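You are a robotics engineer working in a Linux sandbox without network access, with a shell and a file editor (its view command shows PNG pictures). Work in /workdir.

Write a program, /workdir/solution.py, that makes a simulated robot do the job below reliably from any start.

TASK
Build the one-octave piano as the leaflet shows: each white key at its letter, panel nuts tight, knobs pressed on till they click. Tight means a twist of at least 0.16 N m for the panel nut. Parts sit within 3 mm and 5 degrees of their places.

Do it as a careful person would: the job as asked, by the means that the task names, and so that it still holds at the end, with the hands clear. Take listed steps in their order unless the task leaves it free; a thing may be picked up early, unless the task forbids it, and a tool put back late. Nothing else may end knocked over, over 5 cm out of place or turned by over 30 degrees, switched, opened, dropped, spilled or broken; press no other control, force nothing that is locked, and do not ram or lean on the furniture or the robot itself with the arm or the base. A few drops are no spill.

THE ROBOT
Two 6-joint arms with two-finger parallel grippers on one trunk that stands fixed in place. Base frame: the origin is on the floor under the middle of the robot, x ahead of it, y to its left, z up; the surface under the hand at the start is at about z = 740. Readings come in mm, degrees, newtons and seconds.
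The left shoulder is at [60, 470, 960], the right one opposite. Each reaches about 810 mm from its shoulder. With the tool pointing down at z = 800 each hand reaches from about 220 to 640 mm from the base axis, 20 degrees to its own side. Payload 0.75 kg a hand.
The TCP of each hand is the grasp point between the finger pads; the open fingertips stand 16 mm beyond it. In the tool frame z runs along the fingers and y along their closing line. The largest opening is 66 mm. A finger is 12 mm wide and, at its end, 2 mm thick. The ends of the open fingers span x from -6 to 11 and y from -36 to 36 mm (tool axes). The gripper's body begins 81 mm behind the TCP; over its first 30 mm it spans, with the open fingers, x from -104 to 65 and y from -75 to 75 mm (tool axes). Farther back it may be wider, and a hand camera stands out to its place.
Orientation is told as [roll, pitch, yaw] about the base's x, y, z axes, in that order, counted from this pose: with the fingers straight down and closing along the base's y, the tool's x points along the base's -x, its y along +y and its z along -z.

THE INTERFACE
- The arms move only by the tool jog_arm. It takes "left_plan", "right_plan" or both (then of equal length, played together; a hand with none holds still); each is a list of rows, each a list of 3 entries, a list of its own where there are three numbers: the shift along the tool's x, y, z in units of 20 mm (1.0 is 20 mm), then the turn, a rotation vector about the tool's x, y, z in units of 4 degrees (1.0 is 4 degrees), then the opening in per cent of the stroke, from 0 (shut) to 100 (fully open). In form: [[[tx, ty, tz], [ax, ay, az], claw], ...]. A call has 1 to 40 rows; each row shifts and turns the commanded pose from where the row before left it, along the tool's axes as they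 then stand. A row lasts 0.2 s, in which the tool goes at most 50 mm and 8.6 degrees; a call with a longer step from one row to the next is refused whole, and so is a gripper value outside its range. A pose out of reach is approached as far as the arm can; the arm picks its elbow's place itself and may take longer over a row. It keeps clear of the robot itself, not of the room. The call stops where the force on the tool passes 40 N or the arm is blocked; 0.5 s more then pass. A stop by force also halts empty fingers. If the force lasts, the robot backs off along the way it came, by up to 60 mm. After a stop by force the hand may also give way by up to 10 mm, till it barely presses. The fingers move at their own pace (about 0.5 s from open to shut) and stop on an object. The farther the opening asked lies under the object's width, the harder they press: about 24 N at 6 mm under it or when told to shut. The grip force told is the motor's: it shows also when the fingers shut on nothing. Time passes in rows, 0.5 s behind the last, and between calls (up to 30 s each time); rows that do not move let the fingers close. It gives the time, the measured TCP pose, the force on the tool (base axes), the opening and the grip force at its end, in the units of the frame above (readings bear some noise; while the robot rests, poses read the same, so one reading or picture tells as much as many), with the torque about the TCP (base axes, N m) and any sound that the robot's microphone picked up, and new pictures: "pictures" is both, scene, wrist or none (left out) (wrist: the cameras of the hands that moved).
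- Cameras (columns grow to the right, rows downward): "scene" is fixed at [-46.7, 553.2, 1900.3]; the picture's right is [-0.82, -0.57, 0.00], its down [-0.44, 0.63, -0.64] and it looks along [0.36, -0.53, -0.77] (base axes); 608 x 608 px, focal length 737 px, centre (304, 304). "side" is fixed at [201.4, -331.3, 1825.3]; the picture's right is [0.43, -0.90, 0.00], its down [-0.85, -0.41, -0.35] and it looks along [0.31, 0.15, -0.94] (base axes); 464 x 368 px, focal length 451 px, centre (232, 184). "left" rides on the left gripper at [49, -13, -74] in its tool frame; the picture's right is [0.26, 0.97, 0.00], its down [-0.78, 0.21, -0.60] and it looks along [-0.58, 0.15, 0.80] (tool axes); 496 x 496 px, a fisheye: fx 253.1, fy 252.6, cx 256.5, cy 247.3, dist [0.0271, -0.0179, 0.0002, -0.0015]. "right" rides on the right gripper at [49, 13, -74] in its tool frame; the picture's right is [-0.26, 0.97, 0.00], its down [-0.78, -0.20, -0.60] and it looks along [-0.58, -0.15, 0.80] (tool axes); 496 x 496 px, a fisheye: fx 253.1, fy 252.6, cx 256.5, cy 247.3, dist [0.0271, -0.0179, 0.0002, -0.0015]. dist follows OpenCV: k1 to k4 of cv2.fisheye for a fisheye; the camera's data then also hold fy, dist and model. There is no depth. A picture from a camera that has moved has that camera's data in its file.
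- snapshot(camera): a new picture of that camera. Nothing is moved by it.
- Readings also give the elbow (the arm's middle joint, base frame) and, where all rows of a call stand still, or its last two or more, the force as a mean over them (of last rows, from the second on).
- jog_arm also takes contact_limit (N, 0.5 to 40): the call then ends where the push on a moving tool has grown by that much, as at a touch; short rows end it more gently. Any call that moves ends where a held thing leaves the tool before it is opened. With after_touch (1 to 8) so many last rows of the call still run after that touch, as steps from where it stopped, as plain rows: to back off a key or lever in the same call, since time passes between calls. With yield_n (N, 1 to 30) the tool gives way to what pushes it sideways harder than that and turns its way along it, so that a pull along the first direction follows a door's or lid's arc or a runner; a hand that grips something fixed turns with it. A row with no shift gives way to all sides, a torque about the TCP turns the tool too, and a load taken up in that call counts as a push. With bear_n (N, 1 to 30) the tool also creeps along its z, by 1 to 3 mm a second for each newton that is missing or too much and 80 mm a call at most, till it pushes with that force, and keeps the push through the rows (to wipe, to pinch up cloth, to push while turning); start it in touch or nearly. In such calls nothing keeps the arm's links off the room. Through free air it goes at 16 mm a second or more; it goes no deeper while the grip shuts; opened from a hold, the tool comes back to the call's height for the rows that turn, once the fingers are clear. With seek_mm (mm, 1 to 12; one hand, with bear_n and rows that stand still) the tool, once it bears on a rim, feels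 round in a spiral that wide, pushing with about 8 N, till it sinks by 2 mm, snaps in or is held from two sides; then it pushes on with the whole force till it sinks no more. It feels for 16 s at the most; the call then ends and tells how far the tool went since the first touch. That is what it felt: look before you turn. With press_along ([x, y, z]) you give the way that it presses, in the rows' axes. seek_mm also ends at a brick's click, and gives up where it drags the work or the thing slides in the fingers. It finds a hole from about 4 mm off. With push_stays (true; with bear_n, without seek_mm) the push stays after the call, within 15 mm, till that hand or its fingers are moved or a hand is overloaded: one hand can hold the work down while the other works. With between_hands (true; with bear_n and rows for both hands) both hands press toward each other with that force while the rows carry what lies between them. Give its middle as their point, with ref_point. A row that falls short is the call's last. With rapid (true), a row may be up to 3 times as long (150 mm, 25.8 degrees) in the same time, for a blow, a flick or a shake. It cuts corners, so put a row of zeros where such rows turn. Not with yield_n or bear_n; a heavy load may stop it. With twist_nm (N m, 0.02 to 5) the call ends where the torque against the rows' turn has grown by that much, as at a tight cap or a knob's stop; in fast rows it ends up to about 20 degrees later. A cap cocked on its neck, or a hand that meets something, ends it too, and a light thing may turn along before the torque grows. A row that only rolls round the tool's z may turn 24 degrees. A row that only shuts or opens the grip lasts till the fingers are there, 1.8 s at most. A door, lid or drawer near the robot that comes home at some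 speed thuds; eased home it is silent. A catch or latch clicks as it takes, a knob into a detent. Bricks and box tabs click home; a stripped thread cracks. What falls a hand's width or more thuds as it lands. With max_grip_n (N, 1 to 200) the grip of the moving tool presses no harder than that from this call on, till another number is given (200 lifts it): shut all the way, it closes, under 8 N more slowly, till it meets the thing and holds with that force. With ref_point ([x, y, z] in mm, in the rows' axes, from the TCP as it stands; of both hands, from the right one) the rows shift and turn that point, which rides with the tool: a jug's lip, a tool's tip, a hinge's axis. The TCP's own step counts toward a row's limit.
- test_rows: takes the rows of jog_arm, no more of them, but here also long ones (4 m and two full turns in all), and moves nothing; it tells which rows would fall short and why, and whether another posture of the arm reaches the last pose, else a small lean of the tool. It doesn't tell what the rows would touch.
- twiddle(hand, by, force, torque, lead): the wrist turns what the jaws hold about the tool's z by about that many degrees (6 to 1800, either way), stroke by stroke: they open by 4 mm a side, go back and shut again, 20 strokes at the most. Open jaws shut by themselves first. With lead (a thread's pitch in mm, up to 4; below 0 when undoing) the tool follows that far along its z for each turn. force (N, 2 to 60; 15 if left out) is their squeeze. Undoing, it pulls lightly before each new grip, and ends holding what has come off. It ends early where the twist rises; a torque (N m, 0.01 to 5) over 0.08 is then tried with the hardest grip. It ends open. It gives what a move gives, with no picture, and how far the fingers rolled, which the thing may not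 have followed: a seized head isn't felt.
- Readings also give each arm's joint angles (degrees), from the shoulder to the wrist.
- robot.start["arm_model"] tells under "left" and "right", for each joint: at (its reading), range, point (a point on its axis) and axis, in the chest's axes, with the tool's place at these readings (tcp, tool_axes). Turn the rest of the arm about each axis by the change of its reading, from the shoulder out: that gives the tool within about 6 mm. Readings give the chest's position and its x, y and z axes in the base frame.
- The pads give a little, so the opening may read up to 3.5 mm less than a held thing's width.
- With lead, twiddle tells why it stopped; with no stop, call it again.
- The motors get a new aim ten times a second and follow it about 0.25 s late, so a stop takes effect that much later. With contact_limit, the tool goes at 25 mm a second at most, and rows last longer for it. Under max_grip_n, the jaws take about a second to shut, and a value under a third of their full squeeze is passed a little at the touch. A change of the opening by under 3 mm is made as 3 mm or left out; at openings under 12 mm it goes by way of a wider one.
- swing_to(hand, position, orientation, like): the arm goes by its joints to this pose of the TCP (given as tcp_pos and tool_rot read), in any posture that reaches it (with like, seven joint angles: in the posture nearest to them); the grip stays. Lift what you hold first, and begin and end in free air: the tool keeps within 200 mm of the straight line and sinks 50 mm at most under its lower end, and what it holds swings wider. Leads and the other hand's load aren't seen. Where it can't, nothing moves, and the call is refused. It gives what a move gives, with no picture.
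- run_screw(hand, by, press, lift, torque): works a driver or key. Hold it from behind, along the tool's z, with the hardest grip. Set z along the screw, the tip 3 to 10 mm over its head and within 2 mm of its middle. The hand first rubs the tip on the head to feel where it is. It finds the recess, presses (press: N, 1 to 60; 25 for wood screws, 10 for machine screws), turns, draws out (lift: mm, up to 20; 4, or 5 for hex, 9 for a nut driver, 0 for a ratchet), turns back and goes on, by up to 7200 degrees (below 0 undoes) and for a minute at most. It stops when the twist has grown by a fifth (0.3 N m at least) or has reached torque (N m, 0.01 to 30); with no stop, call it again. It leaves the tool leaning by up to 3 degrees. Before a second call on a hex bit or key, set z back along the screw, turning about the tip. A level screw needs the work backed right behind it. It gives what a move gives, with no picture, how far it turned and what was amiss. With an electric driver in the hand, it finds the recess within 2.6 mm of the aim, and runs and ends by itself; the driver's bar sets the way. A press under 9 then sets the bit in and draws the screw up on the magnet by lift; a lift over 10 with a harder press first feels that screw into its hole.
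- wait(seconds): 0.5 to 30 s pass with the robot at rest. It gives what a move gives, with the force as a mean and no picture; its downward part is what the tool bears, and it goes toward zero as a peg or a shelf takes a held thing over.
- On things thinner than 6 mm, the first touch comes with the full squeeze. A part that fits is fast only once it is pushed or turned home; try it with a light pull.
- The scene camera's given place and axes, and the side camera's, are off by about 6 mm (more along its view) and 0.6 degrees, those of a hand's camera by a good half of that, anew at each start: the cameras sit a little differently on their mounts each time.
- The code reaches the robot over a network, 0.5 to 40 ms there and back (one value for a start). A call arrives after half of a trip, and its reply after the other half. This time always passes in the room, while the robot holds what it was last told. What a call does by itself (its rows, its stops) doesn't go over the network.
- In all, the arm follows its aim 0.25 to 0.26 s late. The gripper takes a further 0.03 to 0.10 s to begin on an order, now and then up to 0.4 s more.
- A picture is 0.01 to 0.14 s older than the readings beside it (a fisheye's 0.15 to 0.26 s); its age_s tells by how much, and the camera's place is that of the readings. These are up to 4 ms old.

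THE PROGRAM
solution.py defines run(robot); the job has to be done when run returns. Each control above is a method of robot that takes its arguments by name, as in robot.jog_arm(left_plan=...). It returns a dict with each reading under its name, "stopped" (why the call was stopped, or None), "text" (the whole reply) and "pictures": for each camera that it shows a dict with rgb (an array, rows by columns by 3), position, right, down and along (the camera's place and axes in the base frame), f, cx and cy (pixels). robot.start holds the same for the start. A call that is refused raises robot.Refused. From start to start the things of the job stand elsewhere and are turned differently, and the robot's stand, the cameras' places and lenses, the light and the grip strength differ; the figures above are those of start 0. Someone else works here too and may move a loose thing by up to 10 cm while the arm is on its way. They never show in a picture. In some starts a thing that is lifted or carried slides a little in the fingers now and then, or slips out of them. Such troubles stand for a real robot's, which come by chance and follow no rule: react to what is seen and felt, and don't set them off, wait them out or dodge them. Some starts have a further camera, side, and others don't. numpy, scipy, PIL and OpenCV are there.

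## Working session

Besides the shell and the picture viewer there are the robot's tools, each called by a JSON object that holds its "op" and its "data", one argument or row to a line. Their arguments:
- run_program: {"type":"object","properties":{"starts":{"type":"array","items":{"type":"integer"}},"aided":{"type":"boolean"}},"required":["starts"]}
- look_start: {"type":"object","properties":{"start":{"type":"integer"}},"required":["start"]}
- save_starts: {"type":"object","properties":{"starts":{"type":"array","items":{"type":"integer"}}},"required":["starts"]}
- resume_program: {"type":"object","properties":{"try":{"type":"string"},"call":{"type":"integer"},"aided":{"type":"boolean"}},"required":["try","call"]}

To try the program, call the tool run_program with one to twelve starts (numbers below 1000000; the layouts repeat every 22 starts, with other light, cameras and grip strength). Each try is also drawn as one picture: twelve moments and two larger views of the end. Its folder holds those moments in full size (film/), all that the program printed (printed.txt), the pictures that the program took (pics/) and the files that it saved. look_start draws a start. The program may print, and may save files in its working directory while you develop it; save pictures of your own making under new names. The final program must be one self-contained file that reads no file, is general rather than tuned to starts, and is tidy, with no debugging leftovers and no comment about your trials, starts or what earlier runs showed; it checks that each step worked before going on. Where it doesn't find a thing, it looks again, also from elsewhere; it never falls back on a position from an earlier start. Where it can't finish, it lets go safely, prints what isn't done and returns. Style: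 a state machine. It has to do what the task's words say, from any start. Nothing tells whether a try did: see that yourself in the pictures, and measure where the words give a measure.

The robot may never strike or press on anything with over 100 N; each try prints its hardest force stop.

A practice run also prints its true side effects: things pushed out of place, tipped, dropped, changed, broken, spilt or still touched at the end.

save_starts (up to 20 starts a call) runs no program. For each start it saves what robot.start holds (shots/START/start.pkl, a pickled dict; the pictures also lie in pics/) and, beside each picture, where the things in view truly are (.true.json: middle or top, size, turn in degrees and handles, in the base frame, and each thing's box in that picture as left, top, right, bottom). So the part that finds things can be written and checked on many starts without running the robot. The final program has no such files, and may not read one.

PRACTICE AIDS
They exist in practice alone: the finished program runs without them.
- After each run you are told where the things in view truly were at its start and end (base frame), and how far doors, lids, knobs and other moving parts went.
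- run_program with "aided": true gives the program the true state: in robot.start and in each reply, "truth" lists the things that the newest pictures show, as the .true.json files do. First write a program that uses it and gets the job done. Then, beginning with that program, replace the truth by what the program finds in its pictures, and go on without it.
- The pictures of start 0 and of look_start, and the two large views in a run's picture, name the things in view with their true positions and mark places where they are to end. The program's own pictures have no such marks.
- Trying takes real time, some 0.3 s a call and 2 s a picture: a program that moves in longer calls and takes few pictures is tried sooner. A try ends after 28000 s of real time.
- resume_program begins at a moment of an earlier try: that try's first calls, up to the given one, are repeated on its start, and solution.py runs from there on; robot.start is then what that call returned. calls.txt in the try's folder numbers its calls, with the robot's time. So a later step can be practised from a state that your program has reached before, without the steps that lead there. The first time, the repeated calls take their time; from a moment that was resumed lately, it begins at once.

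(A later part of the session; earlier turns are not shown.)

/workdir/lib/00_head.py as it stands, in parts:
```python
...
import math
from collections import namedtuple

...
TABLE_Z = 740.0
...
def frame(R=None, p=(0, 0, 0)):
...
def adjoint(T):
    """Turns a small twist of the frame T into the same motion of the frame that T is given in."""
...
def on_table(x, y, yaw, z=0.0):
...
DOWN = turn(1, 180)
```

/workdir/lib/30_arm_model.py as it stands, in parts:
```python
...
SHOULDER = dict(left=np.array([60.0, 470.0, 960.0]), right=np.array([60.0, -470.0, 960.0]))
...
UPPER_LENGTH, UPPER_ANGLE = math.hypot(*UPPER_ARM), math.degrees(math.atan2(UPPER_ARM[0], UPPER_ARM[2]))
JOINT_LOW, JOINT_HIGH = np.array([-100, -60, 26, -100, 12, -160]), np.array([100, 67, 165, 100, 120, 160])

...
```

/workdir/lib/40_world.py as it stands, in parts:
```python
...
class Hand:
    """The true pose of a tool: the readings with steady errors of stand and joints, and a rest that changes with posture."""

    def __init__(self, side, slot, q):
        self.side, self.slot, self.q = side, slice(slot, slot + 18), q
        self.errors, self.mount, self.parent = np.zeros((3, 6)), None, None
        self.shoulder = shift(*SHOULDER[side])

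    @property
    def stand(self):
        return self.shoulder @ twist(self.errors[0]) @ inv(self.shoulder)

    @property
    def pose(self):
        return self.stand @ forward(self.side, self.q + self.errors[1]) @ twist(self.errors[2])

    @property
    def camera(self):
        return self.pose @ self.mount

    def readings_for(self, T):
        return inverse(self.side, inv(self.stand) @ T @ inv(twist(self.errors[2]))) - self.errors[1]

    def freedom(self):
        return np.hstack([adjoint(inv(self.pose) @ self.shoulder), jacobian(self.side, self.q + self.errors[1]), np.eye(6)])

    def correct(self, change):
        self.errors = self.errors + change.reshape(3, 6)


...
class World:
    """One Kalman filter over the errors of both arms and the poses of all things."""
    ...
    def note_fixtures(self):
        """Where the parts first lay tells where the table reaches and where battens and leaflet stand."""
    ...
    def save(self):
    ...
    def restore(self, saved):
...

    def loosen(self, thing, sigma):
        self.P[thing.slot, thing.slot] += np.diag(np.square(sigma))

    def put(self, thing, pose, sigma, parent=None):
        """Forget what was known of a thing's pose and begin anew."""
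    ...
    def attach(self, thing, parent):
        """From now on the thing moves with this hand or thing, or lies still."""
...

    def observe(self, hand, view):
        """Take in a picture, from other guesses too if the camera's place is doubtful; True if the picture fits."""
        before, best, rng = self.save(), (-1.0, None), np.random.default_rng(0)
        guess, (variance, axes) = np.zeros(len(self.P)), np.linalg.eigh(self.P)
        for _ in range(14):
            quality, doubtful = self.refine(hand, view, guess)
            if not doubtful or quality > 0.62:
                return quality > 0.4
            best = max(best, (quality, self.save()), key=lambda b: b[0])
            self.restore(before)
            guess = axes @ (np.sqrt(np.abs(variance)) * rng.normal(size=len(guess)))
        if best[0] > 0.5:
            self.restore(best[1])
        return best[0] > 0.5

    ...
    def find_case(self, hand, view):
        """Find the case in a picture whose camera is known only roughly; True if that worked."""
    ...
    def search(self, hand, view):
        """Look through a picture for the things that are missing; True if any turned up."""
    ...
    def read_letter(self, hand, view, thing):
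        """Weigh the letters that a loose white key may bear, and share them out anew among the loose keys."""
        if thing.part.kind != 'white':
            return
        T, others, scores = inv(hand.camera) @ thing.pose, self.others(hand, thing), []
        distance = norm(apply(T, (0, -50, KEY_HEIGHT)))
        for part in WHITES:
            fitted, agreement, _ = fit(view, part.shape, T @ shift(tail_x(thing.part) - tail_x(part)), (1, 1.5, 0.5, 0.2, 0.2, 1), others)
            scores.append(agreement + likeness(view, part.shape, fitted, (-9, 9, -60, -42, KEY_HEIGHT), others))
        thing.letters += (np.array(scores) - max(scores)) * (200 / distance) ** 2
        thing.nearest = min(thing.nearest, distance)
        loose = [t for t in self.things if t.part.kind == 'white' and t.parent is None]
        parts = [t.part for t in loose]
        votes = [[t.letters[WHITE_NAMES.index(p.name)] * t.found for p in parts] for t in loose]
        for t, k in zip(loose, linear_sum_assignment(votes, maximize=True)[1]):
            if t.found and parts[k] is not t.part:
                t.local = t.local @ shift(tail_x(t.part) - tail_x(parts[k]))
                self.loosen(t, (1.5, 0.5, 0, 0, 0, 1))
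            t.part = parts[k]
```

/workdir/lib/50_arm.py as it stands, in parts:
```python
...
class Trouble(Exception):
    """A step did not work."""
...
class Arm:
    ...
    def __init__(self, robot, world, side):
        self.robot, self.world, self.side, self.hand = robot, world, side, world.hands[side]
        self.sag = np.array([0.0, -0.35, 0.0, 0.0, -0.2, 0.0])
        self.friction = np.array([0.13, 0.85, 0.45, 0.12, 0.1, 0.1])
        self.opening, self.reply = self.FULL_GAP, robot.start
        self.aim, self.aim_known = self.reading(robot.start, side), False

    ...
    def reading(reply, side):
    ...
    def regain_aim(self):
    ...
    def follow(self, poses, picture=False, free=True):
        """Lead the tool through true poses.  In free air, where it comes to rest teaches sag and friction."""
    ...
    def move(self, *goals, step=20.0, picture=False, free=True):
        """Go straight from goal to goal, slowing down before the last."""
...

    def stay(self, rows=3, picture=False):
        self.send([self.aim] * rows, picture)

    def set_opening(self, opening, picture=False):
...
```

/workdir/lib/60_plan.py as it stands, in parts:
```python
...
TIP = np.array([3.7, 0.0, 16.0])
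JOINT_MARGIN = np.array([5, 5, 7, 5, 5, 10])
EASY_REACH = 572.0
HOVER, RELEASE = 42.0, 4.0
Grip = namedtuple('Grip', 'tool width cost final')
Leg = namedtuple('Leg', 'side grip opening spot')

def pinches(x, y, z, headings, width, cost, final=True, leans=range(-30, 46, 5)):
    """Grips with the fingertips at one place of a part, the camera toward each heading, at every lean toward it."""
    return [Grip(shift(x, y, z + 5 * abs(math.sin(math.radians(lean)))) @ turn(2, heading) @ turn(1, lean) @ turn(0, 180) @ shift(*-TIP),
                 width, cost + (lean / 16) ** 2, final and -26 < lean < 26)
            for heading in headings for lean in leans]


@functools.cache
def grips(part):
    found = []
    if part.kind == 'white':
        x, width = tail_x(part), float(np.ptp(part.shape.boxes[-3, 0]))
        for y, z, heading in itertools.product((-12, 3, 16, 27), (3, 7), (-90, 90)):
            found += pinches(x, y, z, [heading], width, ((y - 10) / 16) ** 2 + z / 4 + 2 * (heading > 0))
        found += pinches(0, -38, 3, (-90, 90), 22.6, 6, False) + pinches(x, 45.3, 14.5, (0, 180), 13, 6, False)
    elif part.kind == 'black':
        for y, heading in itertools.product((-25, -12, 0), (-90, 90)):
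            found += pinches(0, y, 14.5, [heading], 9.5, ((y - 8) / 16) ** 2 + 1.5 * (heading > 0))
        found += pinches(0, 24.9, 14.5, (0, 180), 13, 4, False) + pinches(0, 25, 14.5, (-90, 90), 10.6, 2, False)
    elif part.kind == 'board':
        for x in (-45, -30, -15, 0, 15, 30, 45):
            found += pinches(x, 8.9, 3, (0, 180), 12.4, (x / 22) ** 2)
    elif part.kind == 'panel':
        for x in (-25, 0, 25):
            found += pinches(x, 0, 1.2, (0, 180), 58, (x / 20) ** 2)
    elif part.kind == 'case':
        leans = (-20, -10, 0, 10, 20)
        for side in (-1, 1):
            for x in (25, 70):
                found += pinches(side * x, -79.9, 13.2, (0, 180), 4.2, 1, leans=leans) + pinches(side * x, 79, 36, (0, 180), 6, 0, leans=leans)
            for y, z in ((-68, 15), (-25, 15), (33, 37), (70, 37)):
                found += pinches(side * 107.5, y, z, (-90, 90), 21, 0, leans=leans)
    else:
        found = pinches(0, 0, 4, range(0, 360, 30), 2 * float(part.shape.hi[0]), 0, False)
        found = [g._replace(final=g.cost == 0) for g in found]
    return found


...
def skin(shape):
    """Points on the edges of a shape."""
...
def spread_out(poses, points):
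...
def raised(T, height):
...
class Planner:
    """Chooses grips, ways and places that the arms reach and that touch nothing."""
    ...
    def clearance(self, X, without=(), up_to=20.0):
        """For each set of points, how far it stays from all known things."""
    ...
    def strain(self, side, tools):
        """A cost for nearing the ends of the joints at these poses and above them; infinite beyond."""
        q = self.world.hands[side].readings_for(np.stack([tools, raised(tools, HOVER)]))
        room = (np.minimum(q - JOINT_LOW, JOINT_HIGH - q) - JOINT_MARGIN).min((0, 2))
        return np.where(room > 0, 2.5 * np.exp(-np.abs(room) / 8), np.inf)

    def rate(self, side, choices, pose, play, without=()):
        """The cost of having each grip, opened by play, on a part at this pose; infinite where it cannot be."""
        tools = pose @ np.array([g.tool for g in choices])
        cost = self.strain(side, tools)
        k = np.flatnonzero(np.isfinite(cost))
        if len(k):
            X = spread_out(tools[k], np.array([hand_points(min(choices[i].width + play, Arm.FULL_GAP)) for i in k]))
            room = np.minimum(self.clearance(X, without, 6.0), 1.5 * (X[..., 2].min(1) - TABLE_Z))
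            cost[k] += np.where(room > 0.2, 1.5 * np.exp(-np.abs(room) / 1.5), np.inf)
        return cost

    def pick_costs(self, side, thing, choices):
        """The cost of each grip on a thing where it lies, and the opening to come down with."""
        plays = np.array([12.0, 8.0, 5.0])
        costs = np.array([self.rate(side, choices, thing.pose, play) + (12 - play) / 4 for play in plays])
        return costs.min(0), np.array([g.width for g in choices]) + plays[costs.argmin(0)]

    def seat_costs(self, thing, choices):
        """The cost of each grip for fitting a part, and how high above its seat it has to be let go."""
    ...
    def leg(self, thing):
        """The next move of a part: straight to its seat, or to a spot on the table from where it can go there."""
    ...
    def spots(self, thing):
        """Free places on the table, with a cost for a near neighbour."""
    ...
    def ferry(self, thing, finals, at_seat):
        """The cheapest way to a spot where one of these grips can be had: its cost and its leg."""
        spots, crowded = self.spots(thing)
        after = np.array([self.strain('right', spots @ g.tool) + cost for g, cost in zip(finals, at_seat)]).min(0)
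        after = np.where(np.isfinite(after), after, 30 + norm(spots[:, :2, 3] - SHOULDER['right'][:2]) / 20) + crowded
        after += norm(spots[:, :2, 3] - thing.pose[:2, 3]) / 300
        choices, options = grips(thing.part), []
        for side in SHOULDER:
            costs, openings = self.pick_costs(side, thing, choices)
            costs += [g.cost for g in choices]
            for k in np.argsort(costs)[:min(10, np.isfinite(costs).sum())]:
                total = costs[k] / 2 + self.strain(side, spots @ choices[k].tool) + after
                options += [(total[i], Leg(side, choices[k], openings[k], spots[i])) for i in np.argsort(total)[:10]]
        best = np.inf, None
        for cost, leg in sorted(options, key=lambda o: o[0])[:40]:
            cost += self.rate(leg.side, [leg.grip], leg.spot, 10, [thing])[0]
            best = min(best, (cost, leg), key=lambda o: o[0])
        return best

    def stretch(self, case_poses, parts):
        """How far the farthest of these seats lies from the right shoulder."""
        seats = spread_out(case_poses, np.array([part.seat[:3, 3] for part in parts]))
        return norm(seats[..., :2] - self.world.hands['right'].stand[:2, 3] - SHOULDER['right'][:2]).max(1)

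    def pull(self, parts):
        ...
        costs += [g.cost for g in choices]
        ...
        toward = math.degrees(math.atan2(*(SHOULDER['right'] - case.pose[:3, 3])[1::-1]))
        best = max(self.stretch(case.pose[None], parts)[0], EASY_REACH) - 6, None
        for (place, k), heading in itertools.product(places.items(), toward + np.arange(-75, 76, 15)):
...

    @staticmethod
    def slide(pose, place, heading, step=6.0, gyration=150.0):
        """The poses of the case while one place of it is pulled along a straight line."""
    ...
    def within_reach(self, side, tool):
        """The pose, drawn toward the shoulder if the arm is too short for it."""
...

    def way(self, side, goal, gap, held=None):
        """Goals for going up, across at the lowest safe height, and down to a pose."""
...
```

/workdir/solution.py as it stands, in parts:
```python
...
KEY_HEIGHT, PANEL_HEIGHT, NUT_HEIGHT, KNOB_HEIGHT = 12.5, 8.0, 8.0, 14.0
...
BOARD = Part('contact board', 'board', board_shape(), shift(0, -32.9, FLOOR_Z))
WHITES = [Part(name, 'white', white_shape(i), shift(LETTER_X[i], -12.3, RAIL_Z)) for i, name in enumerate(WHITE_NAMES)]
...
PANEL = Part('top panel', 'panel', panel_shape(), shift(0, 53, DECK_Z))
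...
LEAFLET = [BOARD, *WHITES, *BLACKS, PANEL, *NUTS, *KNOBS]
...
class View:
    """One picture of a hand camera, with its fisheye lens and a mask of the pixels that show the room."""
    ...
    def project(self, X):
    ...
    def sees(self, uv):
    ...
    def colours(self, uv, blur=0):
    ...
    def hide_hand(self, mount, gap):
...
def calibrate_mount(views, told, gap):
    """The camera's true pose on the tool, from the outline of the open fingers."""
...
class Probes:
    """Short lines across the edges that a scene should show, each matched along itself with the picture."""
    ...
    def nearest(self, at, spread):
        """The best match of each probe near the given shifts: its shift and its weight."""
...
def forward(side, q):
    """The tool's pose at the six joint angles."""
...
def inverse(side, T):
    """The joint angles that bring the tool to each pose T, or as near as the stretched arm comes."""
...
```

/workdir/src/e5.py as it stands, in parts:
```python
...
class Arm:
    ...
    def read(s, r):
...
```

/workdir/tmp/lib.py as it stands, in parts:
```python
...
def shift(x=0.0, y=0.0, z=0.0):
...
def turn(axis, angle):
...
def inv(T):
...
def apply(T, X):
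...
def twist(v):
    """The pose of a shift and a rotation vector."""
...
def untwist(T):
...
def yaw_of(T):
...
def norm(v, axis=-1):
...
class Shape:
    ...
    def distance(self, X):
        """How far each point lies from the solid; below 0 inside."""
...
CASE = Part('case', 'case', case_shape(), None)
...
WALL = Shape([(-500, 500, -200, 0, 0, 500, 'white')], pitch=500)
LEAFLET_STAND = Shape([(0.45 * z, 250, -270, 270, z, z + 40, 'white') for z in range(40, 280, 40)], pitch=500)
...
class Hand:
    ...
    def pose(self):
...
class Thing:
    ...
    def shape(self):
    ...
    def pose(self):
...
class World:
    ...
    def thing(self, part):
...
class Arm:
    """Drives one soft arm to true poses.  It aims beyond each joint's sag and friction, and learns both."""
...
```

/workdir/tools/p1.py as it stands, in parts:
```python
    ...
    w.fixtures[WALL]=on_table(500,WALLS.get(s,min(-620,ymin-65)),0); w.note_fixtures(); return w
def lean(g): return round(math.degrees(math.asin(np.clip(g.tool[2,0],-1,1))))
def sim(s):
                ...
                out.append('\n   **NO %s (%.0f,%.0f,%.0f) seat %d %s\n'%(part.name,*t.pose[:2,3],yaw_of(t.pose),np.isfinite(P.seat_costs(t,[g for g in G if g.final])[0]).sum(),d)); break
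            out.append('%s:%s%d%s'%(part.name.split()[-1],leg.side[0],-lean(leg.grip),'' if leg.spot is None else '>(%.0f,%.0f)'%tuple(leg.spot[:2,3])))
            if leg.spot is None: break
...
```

```bash
cd /workdir; python - <<'E'
p='/workdir/lib/30_arm_model.py'; s=open(p).read()
s=s.replace("np.array([-100, -60, 26, -100, 12, -160]), np.array([100, 67, 165, 100, 120, 160])","np.array([-100, -60, 24, -100, 9, -170]), np.array([100, 69.3, 165, 100, 122, 170])")
open(p,'w').write(s)
p='/workdir/lib/60_plan.py'; s=open(p).read()
s=s.replace("JOINT_MARGIN = np.array([5, 5, 7, 5, 5, 10])","JOINT_MARGIN = np.array([5, 1.2, 5, 5, 4, 5])")
s=s.replace('''        room = (np.minimum(q - JOINT_LOW, JOINT_HIGH - q) - JOINT_MARGIN).min((0, 2))
        return np.where(room > 0, 2.5 * np.exp(-np.abs(room) / 8), np.inf)''','''        room = (np.minimum(q - JOINT_LOW, JOINT_HIGH - q) / JOINT_MARGIN - 1).min((0, 2))
        return np.where(room > 0, 3 * np.exp(-np.abs(room) / 1.8), np.inf)''')
s=s.replace("'tool width cost final')","'tool width cost final skew', defaults=[0])")
s=s.replace('''@functools.cache
def hand_points''','''def skewed(grip, angle):
    """A grip that comes in turned about the upright; the part swings into line as the fingers shut."""
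    tip, a = apply(grip.tool, TIP), math.radians(angle)
    return Grip(shift(*tip) @ turn(2, angle) @ shift(*-tip) @ grip.tool, grip.width, grip.cost + (angle / 11) ** 2, False, angle)


def span(grip):
    """The opening at which the fingers just pass the part."""
    a = math.radians(abs(grip.skew))
    return round(grip.width / math.cos(a) + 22 * math.tan(a), 1)


def straightened(grip):
    return skewed(grip, -grip.skew).tool


@functools.cache
def hand_points''')
s=s.replace("    tip, a = apply(grip.tool, TIP), math.radians(angle)\n","    tip = apply(grip.tool, TIP)\n")
s=s.replace("hand_points(min(choices[i].width + play, Arm.FULL_GAP))","hand_points(min(span(choices[i]) + play, Arm.FULL_GAP))")
s=s.replace("np.array([g.width for g in choices]) + plays[costs.argmin(0)]","np.array([span(g) for g in choices]) + plays[costs.argmin(0)]")
s=s.replace("found += pinches(0, -38, 3, (-90, 90), 22.6, 6, False) + pinches(x, 45.3, 14.5, (0, 180), 13, 6, False)",
"""found += pinches(0, -45, 3, (-90, 90), 22.6, 5, False) + pinches(x, 50, 3, (-90, 90), width, 3, False)
        found += pinches(x, 45.3, 14.5, (0, 180), 13, 5, False)""")
s=s.replace("found += pinches(0, 24.9, 14.5, (0, 180), 13, 4, False) + pinches(0, 25, 14.5, (-90, 90), 10.6, 2, False)",
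"""for y in (-30, 8, 32):
            found += pinches(0, y, 3, (-90, 90), 11.7, ((y - 8) / 20) ** 2, False)
        found += pinches(0, 24.9, 14.5, (0, 180), 13, 4, False)""")
a=s.index("        choices, options = grips(thing.part), []"); b=s.index("        best = np.inf, None")
s=s[:a]+'''        choices, options = grips(thing.part), []
        if thing.part.kind in ('white', 'black'):
            choices = choices + [skewed(g, angle) for g in choices if not g.final for angle in (-30, -15, 15, 30)]
        for side in SHOULDER:
            costs, openings = self.pick_costs(side, thing, choices)
            costs += [g.cost for g in choices]
            for k in np.argsort(costs)[:min(10, np.isfinite(costs).sum())]:
                total = costs[k] / 2 + self.strain(side, spots @ straightened(choices[k])) + after
                options += [(total[i], Leg(side, choices[k], openings[k], spots[i])) for i in np.argsort(total)[:10]]
'''+s[b:]
s=s.replace("cost += self.rate(leg.side, [leg.grip], leg.spot, 10, [thing])[0]","cost += self.rate(leg.side, [Grip(straightened(leg.grip), leg.grip.width, 0, False)], leg.spot, 10, [thing])[0]")
open(p,'w').write(s)
p='/workdir/tools/p1.py'; s=open(p).read()
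s=s.replace("-lean(leg.grip),''","-lean(leg.grip),('s%d'%leg.grip.skew if leg.grip.skew else '')+('' ").replace("tuple(leg.spot[:2,3])))","tuple(leg.spot[:2,3]))))")
s=s.replace("def lean(g): return round(math.degrees(math.asin(np.clip(g.tool[2,0],-1,1))))","def lean(g): return round(math.degrees(math.asin(np.clip(-g.tool[2,0],-1,1))))*-1")
open(p,'w').write(s)
E
(python tools/p1.py 0 1 2 3 4 5 6 7 8 9 10 > tmp/o1.txt &  python tools/p1.py 11 12 13 14 15 16 17 18 19 20 21 > tmp/o2.txt; wait); cat tmp/o1.txt tmp/o2.txt | awk '/^[0-9]/{printf "%s %s ", $1,$2} /NO/{print} /moved/{print "     ", $(NF-6),$(NF-5),$NF}'; cat tmp/o1.txt tmp/o2.txt | grep -o '[A-G1-5]:[lr]-\?[0-9]*s-\?[0-9]*' | tr '\n' ' '
```

```text
0 16s       572 460 190
1 12s       569 483 79
2 12s    **NO black key 1 (674,77,-65) seat 57 ['l reach 0 rate 0 dist 729', 'r reach 0 rate 0 dist 822']
      569 490 131
3 16s       572 477 199
4 14s       569 436 146
5 17s       570 453 207
6 15s       574 521 248
7 12s       572 450 137
8 14s       573 451 120
9 13s       572 543 74
10 18s       573 478 216
11 14s       574 485 189
12 20s       440 533 128
13 13s       570 493 116
14 14s       571 495 134
15 14s       579 513 199
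16 11s       578 469 110
17 16s       414 539 143
18 22s    **NO contact board (456,-150,-91) seat 40 ['l reach 0 rate 0 dist 736', 'r reach 192 rate 0 dist 509']
      431 535 123
19 13s       570 455 180
20 16s       569 447 148
21 12s       573 450 142
1:l40s30 A:l45s15 C:l-30s-15 C:l40s-15 1:l40s-15 5:r-5s15 3:r30s-15 1:l30s-15 C:l40s-15 1:l40s-15 3:r-30s-15 C:l-25s-15 1:l45s-15 C:r25s15 C:l35s-15 C:r-25s15 1:l35s-15 C:l-30s-15 1:l35s-15 A:l40s-15 1:l35s-15 5:r-5s15 A:l40s15 
```

```bash
cd /workdir; python - <<'E'
p='/workdir/lib/60_plan.py'; s=open(p).read()
s=s.replace("Grip = namedtuple('Grip', 'tool width cost final skew', defaults=[0])","Grip = namedtuple('Grip', 'tool held width span cost final')")
a=s.index("def pinches("); b=s.index("@functools.cache\ndef grips")
s=s[:a]+'''def pinches(x, y, z, headings, width, cost, final=True, leans=range(-30, 46, 5)):
    """Grips with the fingertips at one place of a part, the camera toward each heading, at every lean toward it."""
    found = []
    for heading, lean in itertools.product(headings, leans):
        tool = shift(x, y, z + 5 * abs(math.sin(math.radians(lean)))) @ turn(2, heading) @ turn(1, lean) @ turn(0, 180) @ shift(*-TIP)
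        found.append(Grip(tool, tool, width, width, cost + (lean / 16) ** 2, final and abs(lean) < 26))
    return found


'''+s[b:]
a=s.index("def skewed("); b=s.index("@functools.cache\ndef hand_points")
s=s[:a]+'''def skewed(grip, yaw, roll):
    """A grip that comes in askew, for the sake of reach; the part swings into line as the fingers shut."""
    tip, a, b = apply(grip.tool, TIP), math.radians(abs(yaw)), math.radians(abs(roll))
    span = round(grip.width / math.cos(a) + 22 * math.tan(a) + 16 * b)
    swing = turn(2, yaw) @ twist(np.r_[0, 0, 0, roll * np.cross(grip.tool[:3, 1], (0, 0, 1))])
    tool = shift(*tip + (0, 0, (span / 2 + 5) * b)) @ swing @ shift(*-tip) @ grip.tool
    return grip._replace(tool=tool, span=span, cost=grip.cost + (yaw / 11) ** 2 + (roll / 5) ** 2)


'''+s[b:]
s=s.replace("span(choices[i])","choices[i].span").replace("[span(g) for g in choices]","[g.span for g in choices]")
a=s.index("        choices, options = grips(thing.part), []"); b=s.index("    def stretch(")
s=s[:a]+'''        options = []
        for cost, side, grip, opening in self.picks(thing):
            total = cost / 2 + self.strain(side, spots @ grip.held) + after
            options += [(total[i], Leg(side, grip, opening, spots[i])) for i in np.argsort(total)[:10]]
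        best = np.inf, None
        for cost, leg in sorted(options, key=lambda o: o[0])[:40]:
            cost += self.rate(leg.side, [leg.grip._replace(tool=leg.grip.held, span=leg.grip.width)], leg.spot, 10, [thing])[0]
            best = min(best, (cost, leg), key=lambda o: o[0])
        return best

    def picks(self, thing):
        """The best ways for either hand to take a thing, skewed ones only if need be: cost, side, grip and opening."""
        options, plain = [], grips(thing.part)
        for skews in ([], [(yaw, 0) for yaw in (-30, -15, 15, 30)], itertools.product((-30, -15, 0, 15, 30), (-15, 15))):
            choices = [skewed(g, *skew) for skew in skews for g in plain if not g.final and thing.part.kind in ('white', 'black')]
            choices = choices if options or skews else plain
            for side in SHOULDER if choices else ():
                costs, openings = self.pick_costs(side, thing, choices)
                costs += [g.cost for g in choices]
                options += [(costs[k], side, choices[k], openings[k]) for k in np.argsort(costs)[:10] if np.isfinite(costs[k])]
            if any(option[0] < 14 for option in options):
                break
        return options

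'''+s[b:]
a=s.index("        best = max(self.stretch(case.pose[None], parts)[0], EASY_REACH) - 6, None"); b=s.index("    @staticmethod\n    def slide")
s=s[:a]+'''        now, options = max(self.stretch(case.pose[None], parts)[0], EASY_REACH), []
        for (place, k), heading in itertools.product(places.items(), toward + np.arange(-75, 76, 15)):
            poses = self.slide(case.pose, np.array(place), heading)
            turned = np.abs([yaw_of(inv(self.world.case_at_first) @ T) for T in poses])
            free = (self.clearance(spread_out(poses, rim), inside, 10.0) > margin) & np.isfinite(self.strain('right', poses @ choices[k].tool))
            cost = np.maximum(self.stretch(poses, parts), EASY_REACH) + 0.6 * np.arange(len(poses)) + 0.3 * turned + 2 * costs[k]
            good = np.logical_and.accumulate(free & (turned < 22)) & (cost < now - 6)
            options += [(cost[n], choices[k], openings[k], poses[:n + 1]) for n in np.flatnonzero(good) if n > 1]
        return next((o[1:] for o in sorted(options, key=lambda o: o[0])[:120] if self.leaves_room(o[3][-1])), None)

    def leaves_room(self, pose):
        """True if the parts that would lie close to the case at this pose could still be taken."""
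        case, before = self.world.case, self.world.case.local
        gaps = [(t, *(CASE.shape.distance(apply(inv(T) @ t.pose, skin(t.shape))).min() for T in (pose, before)))
                for t in self.world.things[1:] if t.found and t.parent is None]
        case.local = pose
        try:
            return all(np.isfinite([self.rate(side, grips(t.part), t.pose, 10).min() for side in SHOULDER]).any()
                       for t, new, old in gaps if new < min(35, old - 2))
        finally:
            case.local = before

'''+s[b:]
s=s.replace("choices = choices if options or skews else plain","choices = choices if skews else plain")
open(p,'w').write(s)
p='/workdir/tools/p1.py'; s=open(p).read()
s=s.replace("('s%d'%leg.grip.skew if leg.grip.skew else '')","('s%d'%norm(untwist(inv(leg.grip.held)@leg.grip.tool)[3:]) if leg.grip.span!=leg.grip.width else '')")
open(p,'w').write(s)
E
(python tools/p1.py 2 6 9 > tmp/o1.txt &  python tools/p1.py 12 17 18 > tmp/o2.txt; wait); cat tmp/o1.txt tmp/o2.txt
```

```text
2 13s board:r0 PULL(-70,-80|126 mm, yaw 16) C:r0 D:r10 E:l5>(340,25) E:r0 F:r0 G:r-5 A:l45s14>(340,25) A:r0 B:r-5 C:l20>(340,25) C:r5 1:l38s33>(415,0) 1:r10 2:r20 3:r0 4:l0>(340,25) 4:r5 5:r-20>(590,-500) 5:r0 PULL(108,33|54 mm, yaw 7) panel:r0 569 490 555 535 519 moved 131
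6 14s PULL(108,-25|48 mm, yaw 0) board:r-15 PULL(-25,-80|114 mm, yaw 9) C:r5 D:r20 E:l20>(415,0) E:r0 F:r10 G:r0 A:l-10>(340,100) A:r-10 B:r0 C:l-20>(340,100) C:r-10 1:l15>(415,0) 1:r10 2:l0>(365,50) 2:r10 3:r35>(590,-475) 3:r0 4:l0>(365,50) 4:r10 5:r25 PULL(108,33|138 mm, yaw -4) panel:r0 571 489 556 535 518 moved 226
9 12s board:r0 PULL(-108,-68|120 mm, yaw 22) C:r0 D:r5 E:l10>(365,0) E:r0 F:r5 G:r-5 A:l-20>(390,0) A:r-5 B:r-5 C:l40s14>(390,0) C:r5 1:l40s14>(415,-25) 1:r5 2:l5>(340,0) 2:r0 3:r45>(590,-425) 3:r0 4:l0>(315,25) 4:r0 5:r15 panel:r0 572 543 572 563 558 moved 74
12 19s PULL(25,79|36 mm, yaw 4) board:r0>(440,-150) board:r25 PULL(25,79|96 mm, yaw 11) C:r-5 D:r-20 E:l30>(415,25) E:r-10 F:r0 G:r-5 A:l35>(390,0) A:r-5 B:r10>(515,-375) B:r-5 C:l35>(390,50) C:r-10 1:l45s15>(365,25) 1:r5 2:l0>(365,25) 2:r-10 3:r15>(615,-400) 3:r-5 4:l0>(340,25) 4:r-5 5:r-10>(565,-500) 5:r-5 panel:r0 444 539 447 468 494 moved 123
17 16s PULL(25,79|84 mm, yaw 13) board:r-20 C:r-15 PULL(-25,79|102 mm, yaw 3) D:r25 E:l15>(390,25) E:r-10 F:r0 G:r-5 A:l20>(340,75) A:r-5 B:r-5 PULL(108,33|24 mm, yaw 5) C:l-30s14>(340,75) C:r-5 1:l-30>(415,0) 1:r-10 2:l0>(390,25) 2:r-10 3:r0 4:l-5>(390,25) 4:r-10 5:r0 panel:r0 414 539 427 456 488 moved 143
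18 18s PULL(-25,79|30 mm, yaw 4) board:r-15 C:r5 PULL(70,79|78 mm, yaw 17) D:l0>(415,25) D:r-15 E:l20>(390,25) E:r-10 F:r0 G:r-5 A:l40s14>(415,0) A:r-10 B:r-5 PULL(108,33|114 mm, yaw 21) C:l-30>(465,-50) C:r5 1:l20>(365,25) 1:r5 2:l0>(365,25) 2:r5 3:r-5 4:l0>(365,25) 4:r5 5:r-5>(515,-500) 5:r0 panel:r0 487 519 471 476 486 moved 151
```

```bash
cd /workdir; python - <<'E'
p='/workdir/lib/40_world.py'; s=open(p).read()
s=s.replace('''    def loosen(self, thing, sigma):
        self.P[thing.slot, thing.slot] += np.diag(np.square(sigma))
''','''    def loosen(self, thing, sigma, about=np.eye(4)):
        """A thing may have moved by sigma, in the axes of a frame that is given in its own."""
        A = adjoint(about) * sigma
        self.P[thing.slot, thing.slot] += A @ A.T
''')
s=s.replace('''    def observe(self, hand, view):
''','''    def look(self, hand, view, focus=None):
        """Take in a picture, catch up with what has slid, drop what has gone and seek what is missing."""
        if not (self.observe(hand, view) if self.case.found else self.find_case(hand, view)) and not self.case.found:
            return False
        changed = False
        for thing in self.things:
            if thing.found and thing.edges > thing.least_edges and thing.agreement < (0.5 if thing is focus else 0.3):
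                changed |= self.catch_up(hand, view, thing, thing is focus)
            elif thing.edges > thing.least_edges:
                thing.misses = 0
        for thing in self.things:
            if thing.found and thing.parent is None and thing.agreement > 0.4:
                changed |= self.read_letter(hand, view, thing)
        if self.search(hand, view) or changed:
            self.observe(hand, view)
        return True

    def catch_up(self, hand, view, thing, urgent):
        """Seek a thing that the picture does not bear out, close to where it was; True if its state changed."""
        sigma = (2.5, 2.5, 2.5, 5, 3, 3) if thing.parent is not None else (5, 7, 0.3, 0.1, 0.1, 5)
        T, agreement, edges = fit(view, thing.shape, inv(hand.camera) @ thing.pose, sigma, self.others(hand, thing), scatter=True)
        if agreement > max(0.45, thing.agreement + 0.12) and edges > thing.least_edges:
            self.put(thing, hand.camera @ T, np.multiply(sigma, 0.3), thing.parent)
            return True
        thing.misses += (thing.agreement < 0.3) * (2 if urgent else 1)
        thing.found = thing.misses < 2 or thing.parent is not None
        return not thing.found

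    def find_wall(self, hand, views):
        """The dark joint between table and wall, from pictures with their cameras' poses."""
        x, y = np.arange(330, 750, 5.0), np.arange(-800, -540, 2.0)
        valleys = []
        for view, camera in views:
            uv = view.project(apply(inv(camera), np.stack(np.broadcast_arrays(x[:, None], y, TABLE_Z), -1)))
            level = np.ma.array(np.log(view.colours(uv, 0.6).mean(2).clip(0) + 5), mask=~view.sees(uv))
            valleys.append(2 * level[:, 8:-8] - level[:, 16:] - level[:, :-16])
        depth = np.ma.median(np.ma.vstack(valleys), 0).filled(0)
        if depth.min() < -0.2:
            self.fixtures[WALL] = on_table(500, y[8 + depth.argmin()], 0)

    def observe(self, hand, view):
''')
s=s.replace('''    def freedom(self):
        return np.eye(6)
''','''    @property
    def least_edges(self):
        return 6 if self.shape.round else 0.3 * self.shape.radius

    def freedom(self):
        return np.eye(6)
''')
a=s.index("        if thing.part.kind != 'white':\n            return\n"); b=s.index("        for part in WHITES:\n            fitted")
s=s[:a]+'''        T = inv(hand.camera) @ thing.pose
        letter = apply(T, [(x, y, KEY_HEIGHT) for x in (-6, 6) for y in (-57, -45)])
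        distance = norm(letter.mean(0))
        if thing.part.kind != 'white' or distance > 0.85 * thing.nearest or not view.sees(view.project(letter)).all():
            return False
        others, scores = self.others(hand, thing), []
'''+s[b:]
s=s.replace('''            t.part = parts[k]
''','''            t.part = parts[k]
        return parts != [t.part for t in loose]
''')
s=s.replace('''share them out anew among the loose keys."""''','''share them out anew; True if any changed."""''')
s=s.replace("    def find_wall(self, hand, views):","    def find_wall(self, views):")
open(p,'w').write(s)

p='/workdir/lib/50_arm.py'; s=open(p).read()
s=s.replace("[0.0, -0.35, 0.0, 0.0, -0.2, 0.0]","[0.0, -0.78, -0.4, 0.0, -0.1, 0.0]").replace("[0.13, 0.85, 0.45, 0.12, 0.1, 0.1]","[0.13, 0.55, 0.45, 0.12, 0.17, 0.1]")
s=s.replace('''    def stay(self''','''    def miss(self, goal, points):
        """How far these points of the tool lie from where the goal has them; height counts half."""
        return norm((apply(self.pose, points) - apply(goal, points)) * (1, 1, 0.5)).max()

    def settle(self, goal, points, within, tries=6):
        """Aim anew till the tool rests close to a pose."""
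        for _ in range(tries):
            if self.miss(goal, points) < within:
                break
            self.follow([goal])

    def stay(self''')
open(p,'w').write(s)

p='/workdir/lib/60_plan.py'; s=open(p).read()
s=s.replace('''    def way(self''','''    def hover(self, side, tool, gap):
        """A pose over a grip from which to look at it."""
        poses = np.array([self.within_reach(side, raised(tool, HOVER + more)) for more in range(0, 60, 8)])
        free = self.clearance(spread_out(poses, hand_points(gap)), [WALL, LEAFLET_STAND]) > 9
        return poses[np.argmax(free) if free.any() else -1]

    def way(self''')
open(p,'w').write(s)
E
cat > lib/70_job.py <<'E'
# ---------------------------------------------------------------- the job

State = enum.Enum('State', 'SURVEY CHOOSE FIND PULL PICK SET_DOWN FIT SCREW PRESS CHECK RECOVER FINISH')
PARK = dict(left=shift(300, 400, 950) @ DOWN, right=shift(330, -400, 950) @ DOWN)
VIEWPOINTS = dict(right=((380, -170), (490, -200), (540, -340), (560, -480), (370, -480), (290, -340), (280, -150)),
                  left=((380, 70), (490, 110), (590, 210), (450, 250), (310, 230), (280, 60)))
FIT_HEIGHTS = dict(board=(22, 9), white=(29, 15), black=(29, 15), panel=(30, 22))
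FINGERTIPS = TIP + [(-25, 0, 0), (25, 0, 0)]


class Job:
    """The state machine.  Each state is a method that does one step, checks it and names the next state."""

    def __init__(self, robot):
        self.world = World({side: inverse(side, Arm.reading(robot.start, side)) for side in SHOULDER})
        self.arms = {side: Arm(robot, self.world, side) for side in SHOULDER}
        self.planner = Planner(self.world)
        self.todo, self.state = list(LEAFLET), State.SURVEY
        self.arm = self.thing = self.leg = self.tug = None
        self.count = Counter()

    def step(self):
        try:
            self.state = getattr(self, self.state.name.lower())()
        except Trouble as trouble:
            print(f'{self.todo[0].name}: {trouble}')
            self.state = State.RECOVER

    # ---- helpers

    @property
    def held(self):
        return self.thing if self.thing is not None and self.arm is not None and self.thing.parent is self.arm.hand else None

    def spent(self, what, limit):
        """Count one more attempt for the present part; True if that is one too many."""
        self.count[self.todo[0], what] += 1
        return self.count[self.todo[0], what] > limit

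    def use(self, side):
        """Take this arm into use, with the other one out of its way."""
        if self.arm is not None and self.arm.side != side:
            self.travel(PARK[self.arm.side])
        self.arm = self.arms[side]
        return self.arm

    def travel(self, goal, picture=False):
        way = self.planner.way(self.arm.side, goal, self.arm.opening if self.held is None else self.arm.gap, self.held)
        if not self.arm.aim_known:
            self.arm.move(way[0], step=10, free=False)
            self.arm.regain_aim()
        self.arm.move(*way, picture=picture)

    def look(self, focus=None):
        view = self.arm.view()
        view.hide_hand(self.arm.hand.mount, self.arm.gap)
        if self.held:
            self.world.loosen(self.held, (0.3, 0.1, 0.3, 0.1, 0.6, 0.1), inv(self.held.local) @ shift(*TIP))
        return self.world.look(self.arm.hand, view, focus)

    def viewpoint(self, side, place, yaw, height):
        return self.planner.within_reach(side, shift(*place, TABLE_Z + height) @ turn(2, yaw) @ DOWN)

    def come_down(self, thing, grip, opening):
        """Look at a thing from above and put the open fingers round it; False if it is not as planned."""
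        arm, planned, part = self.arm, thing.pose, thing.part
        arm.opening = Arm.FULL_GAP
        self.travel(self.planner.hover(arm.side, planned @ grip.tool, arm.opening), picture=True)
        self.look(thing)
        if not thing.found or thing.part is not part or norm(apply(thing.pose, skin(part.shape)) - apply(planned, skin(part.shape))).max() > 12:
            return False
        goal, arm.opening = thing.pose @ grip.tool, opening
        above = raised(goal, min(26.0, part.shape.hi[2] + 4 - apply(grip.tool, TIP)[2]))
        arm.move(frame(above[:3, :3], (*above[:2, 3], arm.pose[2, 3] - 4)), above, step=8)
        arm.settle(above, FINGERTIPS, 1.2)
        arm.move(goal, step=5)
        arm.settle(goal, FINGERTIPS, 1.2, 3)
        if arm.miss(goal, FINGERTIPS) > 3:
            raise Trouble(f'the fingers did not get down round the {part.name}')
        return True

    def shut(self, grip):
        self.arm.set_opening(0)
        if not grip.width - 4.5 < self.arm.gap < grip.span + 2.5:
            raise Trouble(f'the fingers shut to {self.arm.gap:.1f} mm')

    def let_go(self, parent, play):
        """Open the fingers a little and leave the held part where it is."""
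        thing = self.held
        self.world.attach(thing, parent)
        self.arm.set_opening(self.leg.grip.width + play)
        self.arm.move(raised(self.arm.pose, 14), step=4, free=False)

    # ---- states

    def survey(self):
        """Look over the table with both hands, learning where each camera sits."""
        for arm in self.arms.values():
            arm.regain_aim()
        self.arms['left'].move(PARK['left'])
        for side, places in VIEWPOINTS.items():
            arm, shots = self.use(side), []
            before = self.world.save()
            for place in places:
                arm.move(self.viewpoint(side, place, 0, 190), step=30, picture=True)
                shots.append((arm.hand.q, arm.view()))
            self.world.restore(before)
            arm.hand.mount = calibrate_mount([view for _, view in shots], inv(forward(side, shots[0][0])) @ shots[0][1].told, arm.gap)
            cameras = []
            for q, view in shots:
                self.world.moved(arm.hand, q)
                view.hide_hand(arm.hand.mount, arm.gap)
                self.world.look(arm.hand, view)
                cameras.append((view, arm.hand.camera))
            if side == 'right':
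                self.world.find_wall(cameras[2:])
        return State.FIND

    def find(self):
        """Look from other places for whatever is missing."""
        for yaw, height in ((-60, 150), (60, 170), (0, 130)):
            for side in sorted(VIEWPOINTS, key=lambda s: s != self.arm.side):
                for place in VIEWPOINTS[side]:
                    if all(t.found for t in self.world.things):
                        self.world.note_fixtures()
                        return State.CHOOSE
                    self.use(side).opening = Arm.FULL_GAP
                    self.travel(self.viewpoint(side, place, yaw, height), picture=True)
                    self.look()
        return State.FINISH

    def choose(self):
        """Decide what the next part needs: a search, a nearer case or a pick."""
        if not self.todo or self.spent('choice', 20):
            return State.FINISH
        part, world = self.todo[0], self.world
        self.thing = world.thing(part)
        if not (world.case.found and self.thing.found):
            return State.FIND
        stretch = self.planner.stretch(world.case.pose[None], self.todo if part is PANEL else [part])[0]
        if stretch > EASY_REACH + (50 if part is BOARD else 12) and self.thing.parent is None and not self.spent('pull', 6):
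            self.tug = self.planner.pull(self.todo)
            if self.tug:
                return State.PULL
        self.leg = self.planner.leg(self.thing)
        return State.PICK if self.leg else State.FINISH

    def pull(self):
        """Draw the case toward the right arm by one of its walls."""
        arm, case = self.use('right'), self.world.case
        grip, opening, poses = self.tug
        planned = case.pose
        if not self.come_down(case, grip, opening):
            return State.CHOOSE
        self.shut(grip)
        start, tip = case.pose, apply(arm.pose, TIP)
        arm.move(*[start @ inv(planned) @ T @ grip.tool for T in poses[:12]], step=7, free=False)
        arm.follow([frame((start @ inv(planned) @ poses[:12][-1] @ grip.tool)[:3, :3], arm.pose[:3, 3])], free=False)
        moved = (apply(arm.pose, TIP) - tip) * (1, 1, 0)
        arm.set_opening(opening)
        self.world.put(case, self.planner.slide(start, apply(grip.tool, TIP)[:2], yaw_of(frame(np.outer(moved, (1, 0, 0)))), norm(moved) / 28)[-1],
                       (5, 5, 0.05, 0.02, 0.02, 3))
        arm.move(raised(arm.pose, 20), step=6, free=False)
        arm.opening = Arm.FULL_GAP
        self.travel(self.viewpoint('right', case.pose[:2, 3] - (30, 20), 0, 130), picture=True)
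        self.look(case)
        return State.CHOOSE

    def pick(self):
        """Take the part."""
        arm, thing, grip = self.use(self.leg.side), self.thing, self.leg.grip
        if not self.come_down(thing, grip, self.leg.opening):
            return State.CHOOSE
        self.shut(grip)
        askew = grip.span != grip.width
        seen = untwist(inv(arm.pose @ shift(*TIP)) @ thing.pose @ grip.tool @ shift(*TIP)) * (1, 0, 1, 0, 1, 0)
        self.world.put(thing, arm.pose @ shift(*TIP) @ twist(seen) @ shift(*-TIP) @ inv(grip.held), np.zeros(6), arm.hand)
        self.world.loosen(thing, np.multiply((1, 0.4, 1, 1, 1.5, 1), 4 if askew else 1), grip.held @ shift(*TIP))
        arm.move(raised(arm.pose, 10), step=4, free=False)
        return State.FIT if self.leg.spot is None else State.SET_DOWN

    def set_down(self):
        """Lay the held part on a free spot of the table."""
        arm, thing, spot = self.arm, self.thing, self.leg.spot
        self.travel(raised(spot, 32) @ inv(thing.local), picture=True)
        self.look(thing)
        above = raised(spot, 5) @ inv(thing.local)
        arm.move(above, step=8)
        arm.settle(above, FINGERTIPS, 1.2, 3)
        arm.move(raised(above, -5.5), step=3, free=False)
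        self.let_go(None, 9)
        self.world.put(thing, on_table(*thing.pose[:2, 3], yaw_of(thing.pose)), (1.5, 1.5, 0.05, 0.02, 0.02, 1.5))
        return State.CHOOSE

    def fit(self):
        """Line the held part up over its seat by sight and lower it."""
        arm, thing, case = self.arm, self.thing, self.world.case
        part = thing.part

        def goal(height):
            return case.pose @ raised(part.seat, height) @ inv(thing.local)

        def ends():
            axis = np.argmax(part.shape.hi - part.shape.lo)
            return apply(thing.local, np.outer((-0.85, 0.85), np.eye(3)[axis]) * part.shape.hi)

        high, low = FIT_HEIGHTS[part.kind]
        self.travel(goal(high + 6), picture=True)
        self.look(thing)
        arm.move(goal(high), step=5)
        arm.settle(goal(high), ends(), 1.2)
        arm.move(goal(low), step=4, picture=True)
        self.look(thing)
        arm.settle(goal(low), ends(), 0.4, 10)
        drop = self.planner.seat_costs(thing, [self.leg.grip._replace(tool=inv(thing.local))])[1][0]
        for height in np.linspace(low, drop, int((low - drop) / 2.5) + 2)[1:]:
            arm.follow([goal(height)], free=False)
            self.trace(height, goal(height), ends())
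        arm.stay(2, picture=True)
        self.look(thing)
        self.let_go(case, RELEASE)
        return State.CHECK

    def trace(self, *a):
        pass

    def check(self):
        """See that the part sits in its seat."""
        arm, thing, case = self.arm, self.thing, self.world.case
        self.world.put(thing, case.pose @ thing.part.seat, (1.2, 1.2, 2, 2, 2, 1.5), case)
        above = self.planner.hover('right', thing.pose @ self.leg.grip.held, Arm.FULL_GAP)
        arm.move(raised(arm.pose, 10), step=8)
        arm.opening = Arm.FULL_GAP
        arm.move(above, picture=True)
        self.look(thing)
        self.trace('seated', untwist(inv(thing.part.seat) @ thing.local))
        self.todo.pop(0)
        return State.CHOOSE

    def recover(self):
        return State.FINISH

    def finish(self):
        if self.todo:
            print('Not done:', ', '.join(part.name for part in self.todo))


def run(robot):
    job = Job(robot)
    while job.state:
        job.step()
E
sed -i 's/from collections import namedtuple/from collections import Counter, namedtuple/' lib/00_head.py
cat > src/dev.py <<'E'


# ================================================================ development hooks
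import pickle as _pickle, time as _time, os as _os, io as _io, traceback as _tb
np.set_printoptions(suppress=True, linewidth=200, precision=2)
def _table(robot):
    T = {k: v for k, v in globals().items() if isinstance(v, (type, Shape, Part)) and not k.startswith('_')}
    for p in [CASE, *LEAFLET]: T['part ' + p.name] = p; T['shape ' + p.name] = p.shape
    T['robot'] = robot
    return T
def _dump(obj, path, robot=None):
    ids = {id(v): k for k, v in _table(robot).items() if v is not None}
    class P(_pickle.Pickler):
        def persistent_id(self, o): return ids.get(id(o))
    with open(path, 'wb') as f: P(f).dump(obj)
def _load(path, robot=None):
    T = _table(robot)
    class U(_pickle.Unpickler):
        def persistent_load(self, k): return T[k]
    return U(open(path, 'rb')).load()
class _Robot:
    def __init__(s, r): s.r, s.n, s.start, s.clock = r, 0, r.start, 0; s.Refused = r.Refused; s.truth = None
    def __getattr__(s, k):
        f = getattr(s.r, k)
        def g(**a):
            rep = f(**a); s.n += 1; s.clock = rep.get('clock', s.clock)
            if rep.get('truth'): s.truth = rep['truth']
            if rep.get('stopped') or k not in ('jog_arm', 'swing_to', 'snapshot') or set(a) - {'left_plan', 'right_plan', 'pictures', 'hand', 'position', 'orientation', 'like', 'camera'} or rep.get('sound'):
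                _say('CALL', k, {x: y for x, y in a.items() if 'plan' not in x}, '\n      '.join(l for l in rep['text'].split('\n') if not l.startswith(('left_', 'chest', 'right_elbow', 'right_joint', 'clock', 'truth')))[:900])
            return rep
        return g
_R = None; _LOG = None; _MOVES = []
def _say(*a):
    print('[%d %.0fs]' % (_R.n, _R.clock), *a, file=_LOG, flush=True)
def _draw(view, scene):
    im = (255 * (np.clip(view.rgb[:, :, ::-1], 0, 255) / 255) ** .7).astype(np.uint8).copy()
    if scene:
        pr = Probes(view, scene, range(len(scene)), 1, 4)
        if len(pr.uv):
            sh, w = pr.nearest(np.zeros(len(pr.uv)), 3.0); q = w / (pr.strength + 1e-9) * (1 + (sh / 1.8) ** 2) ** 2
            for uv, s, w, st in zip(pr.uv, sh, q, pr.strength):
                if st > 0.05:
                    cv2.circle(im, tuple(int(v) for v in np.round(uv * 8)), 4, (0, 255, 0) if w > .3 and abs(s) < .6 else (0, 255, 255) if w > .3 and abs(s) < 1.3 else (0, 0, 255) if w > .3 else (255, 0, 255), -1, cv2.LINE_AA, 3)
    return im
_look0, _view0, _send0, _follow0 = World.look, View.__init__, Arm.send, Arm.follow
def _view(self, data): _view0(self, data); self.data = data
def _look(self, hand, view, focus=None):
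    _R.looks = getattr(_R, 'looks', 0) + 1; name = 'look/%04d_%03d' % (_R.n, _R.looks)
    _dump((self, hand, view.data, np.packbits(view.free), focus), name + '.pkl'); t0 = _time.process_time()
    was = {t: (t.found, t.part.name) for t in self.things}; p0 = hand.pose
    r = _look0(self, hand, view, focus)
    news = ['%s%s' % ('+' if t.found else '-', t.part.name) for t in self.things if t.found != was[t][0]] + ['%s=>%s' % (was[t][1], t.part.name) for t in self.things if t.found and was[t][0] and t.part.name != was[t][1]]
    _say('look', name[5:], hand.side[0], '%.1fs' % (_time.process_time() - t0), 'jump %.1f' % norm(hand.pose[:3, 3] - p0[:3, 3]), 'case %.2f/%d' % (self.case.agreement, self.case.edges),
         '%s %.2f/%d' % (focus.part.name, focus.agreement, focus.edges) if focus else '', *news,
         'poor: ' + ','.join('%s %.2f/%d' % (t.part.name, t.agreement, t.edges) for t in self.things if t.found and t.edges > t.least_edges and t.agreement < .35))
    if focus is not None and focus.parent is hand:
        _say('   in hand', untwist(shift(*-TIP) @ focus.local @ _J.leg.grip.held @ shift(*TIP)), 'to seat', untwist(inv(self.case.pose @ focus.part.seat) @ focus.pose))
    return r
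def _send(self, aims, picture=False, **o):
    q0 = self.hand.q; r = _send0(self, aims, picture, **o)
    _MOVES.append((_R.n, _R.clock, self.side, q0, inverse(self.side, np.array(aims)), self.hand.q, getattr(self, 'target', None), self.sag.copy(), self.friction.copy(), _J.state.name, self.reply[self.side + '_contact_force'], self.gap)); self.target = None
    return r
def _follow(self, poses, *a, **k):
    self.target = self.hand.readings_for(poses[-1]); return _follow0(self, poses, *a, **k)
def _trace(self, *a):
    if not isinstance(a[0], str):
        h, goal, ends = a; R = self.world.case.pose[:3, :3]
        _say('   h %.1f' % h, ((apply(self.arm.pose, ends) - apply(goal, ends)) @ R).ravel(), np.array(self.arm.reply['right_contact_force']), self.arm.gap)
    else: _say('  ', *a)
_settle0 = Arm.settle
def _settle(self, goal, points, within, tries=6):
    n, m = _R.n, self.miss(goal, points); r = _settle0(self, goal, points, within, tries); _say('   settle %.1f -> %.2f in %d' % (m, self.miss(goal, points), _R.n - n)); return r
def run(robot):
    global _R, _LOG, _J
    World.look, View.__init__, Arm.send, Arm.follow, Job.trace, Arm.settle = _look, _view, _send, _follow, _trace, _settle
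    _R = _Robot(robot); _LOG = open('log.txt', 'w'); _os.makedirs('look', exist_ok=True); _os.makedirs('state', exist_ok=True)
    if RESUME:
        _J, _R.n, _R.looks = _load(RESUME, _R)
    else: _J = Job(_R)
    job = _J; t0 = _time.time()
    try:
        while job.state:
            _dump((job, _R.n, getattr(_R, 'looks', 0)), 'state/%04d_%s.pkl' % (_R.n, job.state.name), _R)
            if STOP(job): break
            extra = ''
            if job.state is State.PICK:
                g = job.leg.grip; extra = '%s tip %s lean %.0f head %.0f span %.0f open %.0f %s' % (job.leg.side, apply(g.tool, TIP), math.degrees(math.asin(g.held[2, 0])) * -1, yaw_of(g.held), g.span, job.leg.opening, '' if job.leg.spot is None else job.leg.spot[:2, 3])
            if job.state is State.PULL: extra = 'tip %s from %s %.0f to %s %.0f' % (apply(job.tug[0].tool, TIP), job.world.case.pose[:2, 3], yaw_of(job.world.case.pose), job.tug[2][-1][:2, 3], yaw_of(job.tug[2][-1]))
            if job.state is not State.CHOOSE: _say(job.state.name, job.todo[0].name if job.todo else '', extra)
            job.step()
    except Exception:
        _say(_tb.format_exc()); print(_tb.format_exc()[-600:])
    _say('end; real %.0f s, cpu %.0f s' % (_time.time() - t0, _time.process_time()))
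    _pickle.dump(_MOVES, open('moves.pkl', 'wb'))
E
cat > tools/build.sh <<'E'
#!/bin/bash
# build.sh [STOP expr] [resume state file]
cd /workdir
{ cat lib/*.py; cat src/dev.py; echo "STOP = lambda job: ${1:-False}"; echo "RESUME = '${2:+/workdir/$2}'"; [ -n "$3" ] && cat $3; } > solution.py
python -c "import ast;ast.parse(open('solution.py').read())"
E
chmod +x tools/build.sh; tools/build.sh "len(job.todo)<=len(LEAFLET)-3"; python -m pyflakes solution.py 2>&1 | head
```

```text
python3.13: No module named pyflakes
```

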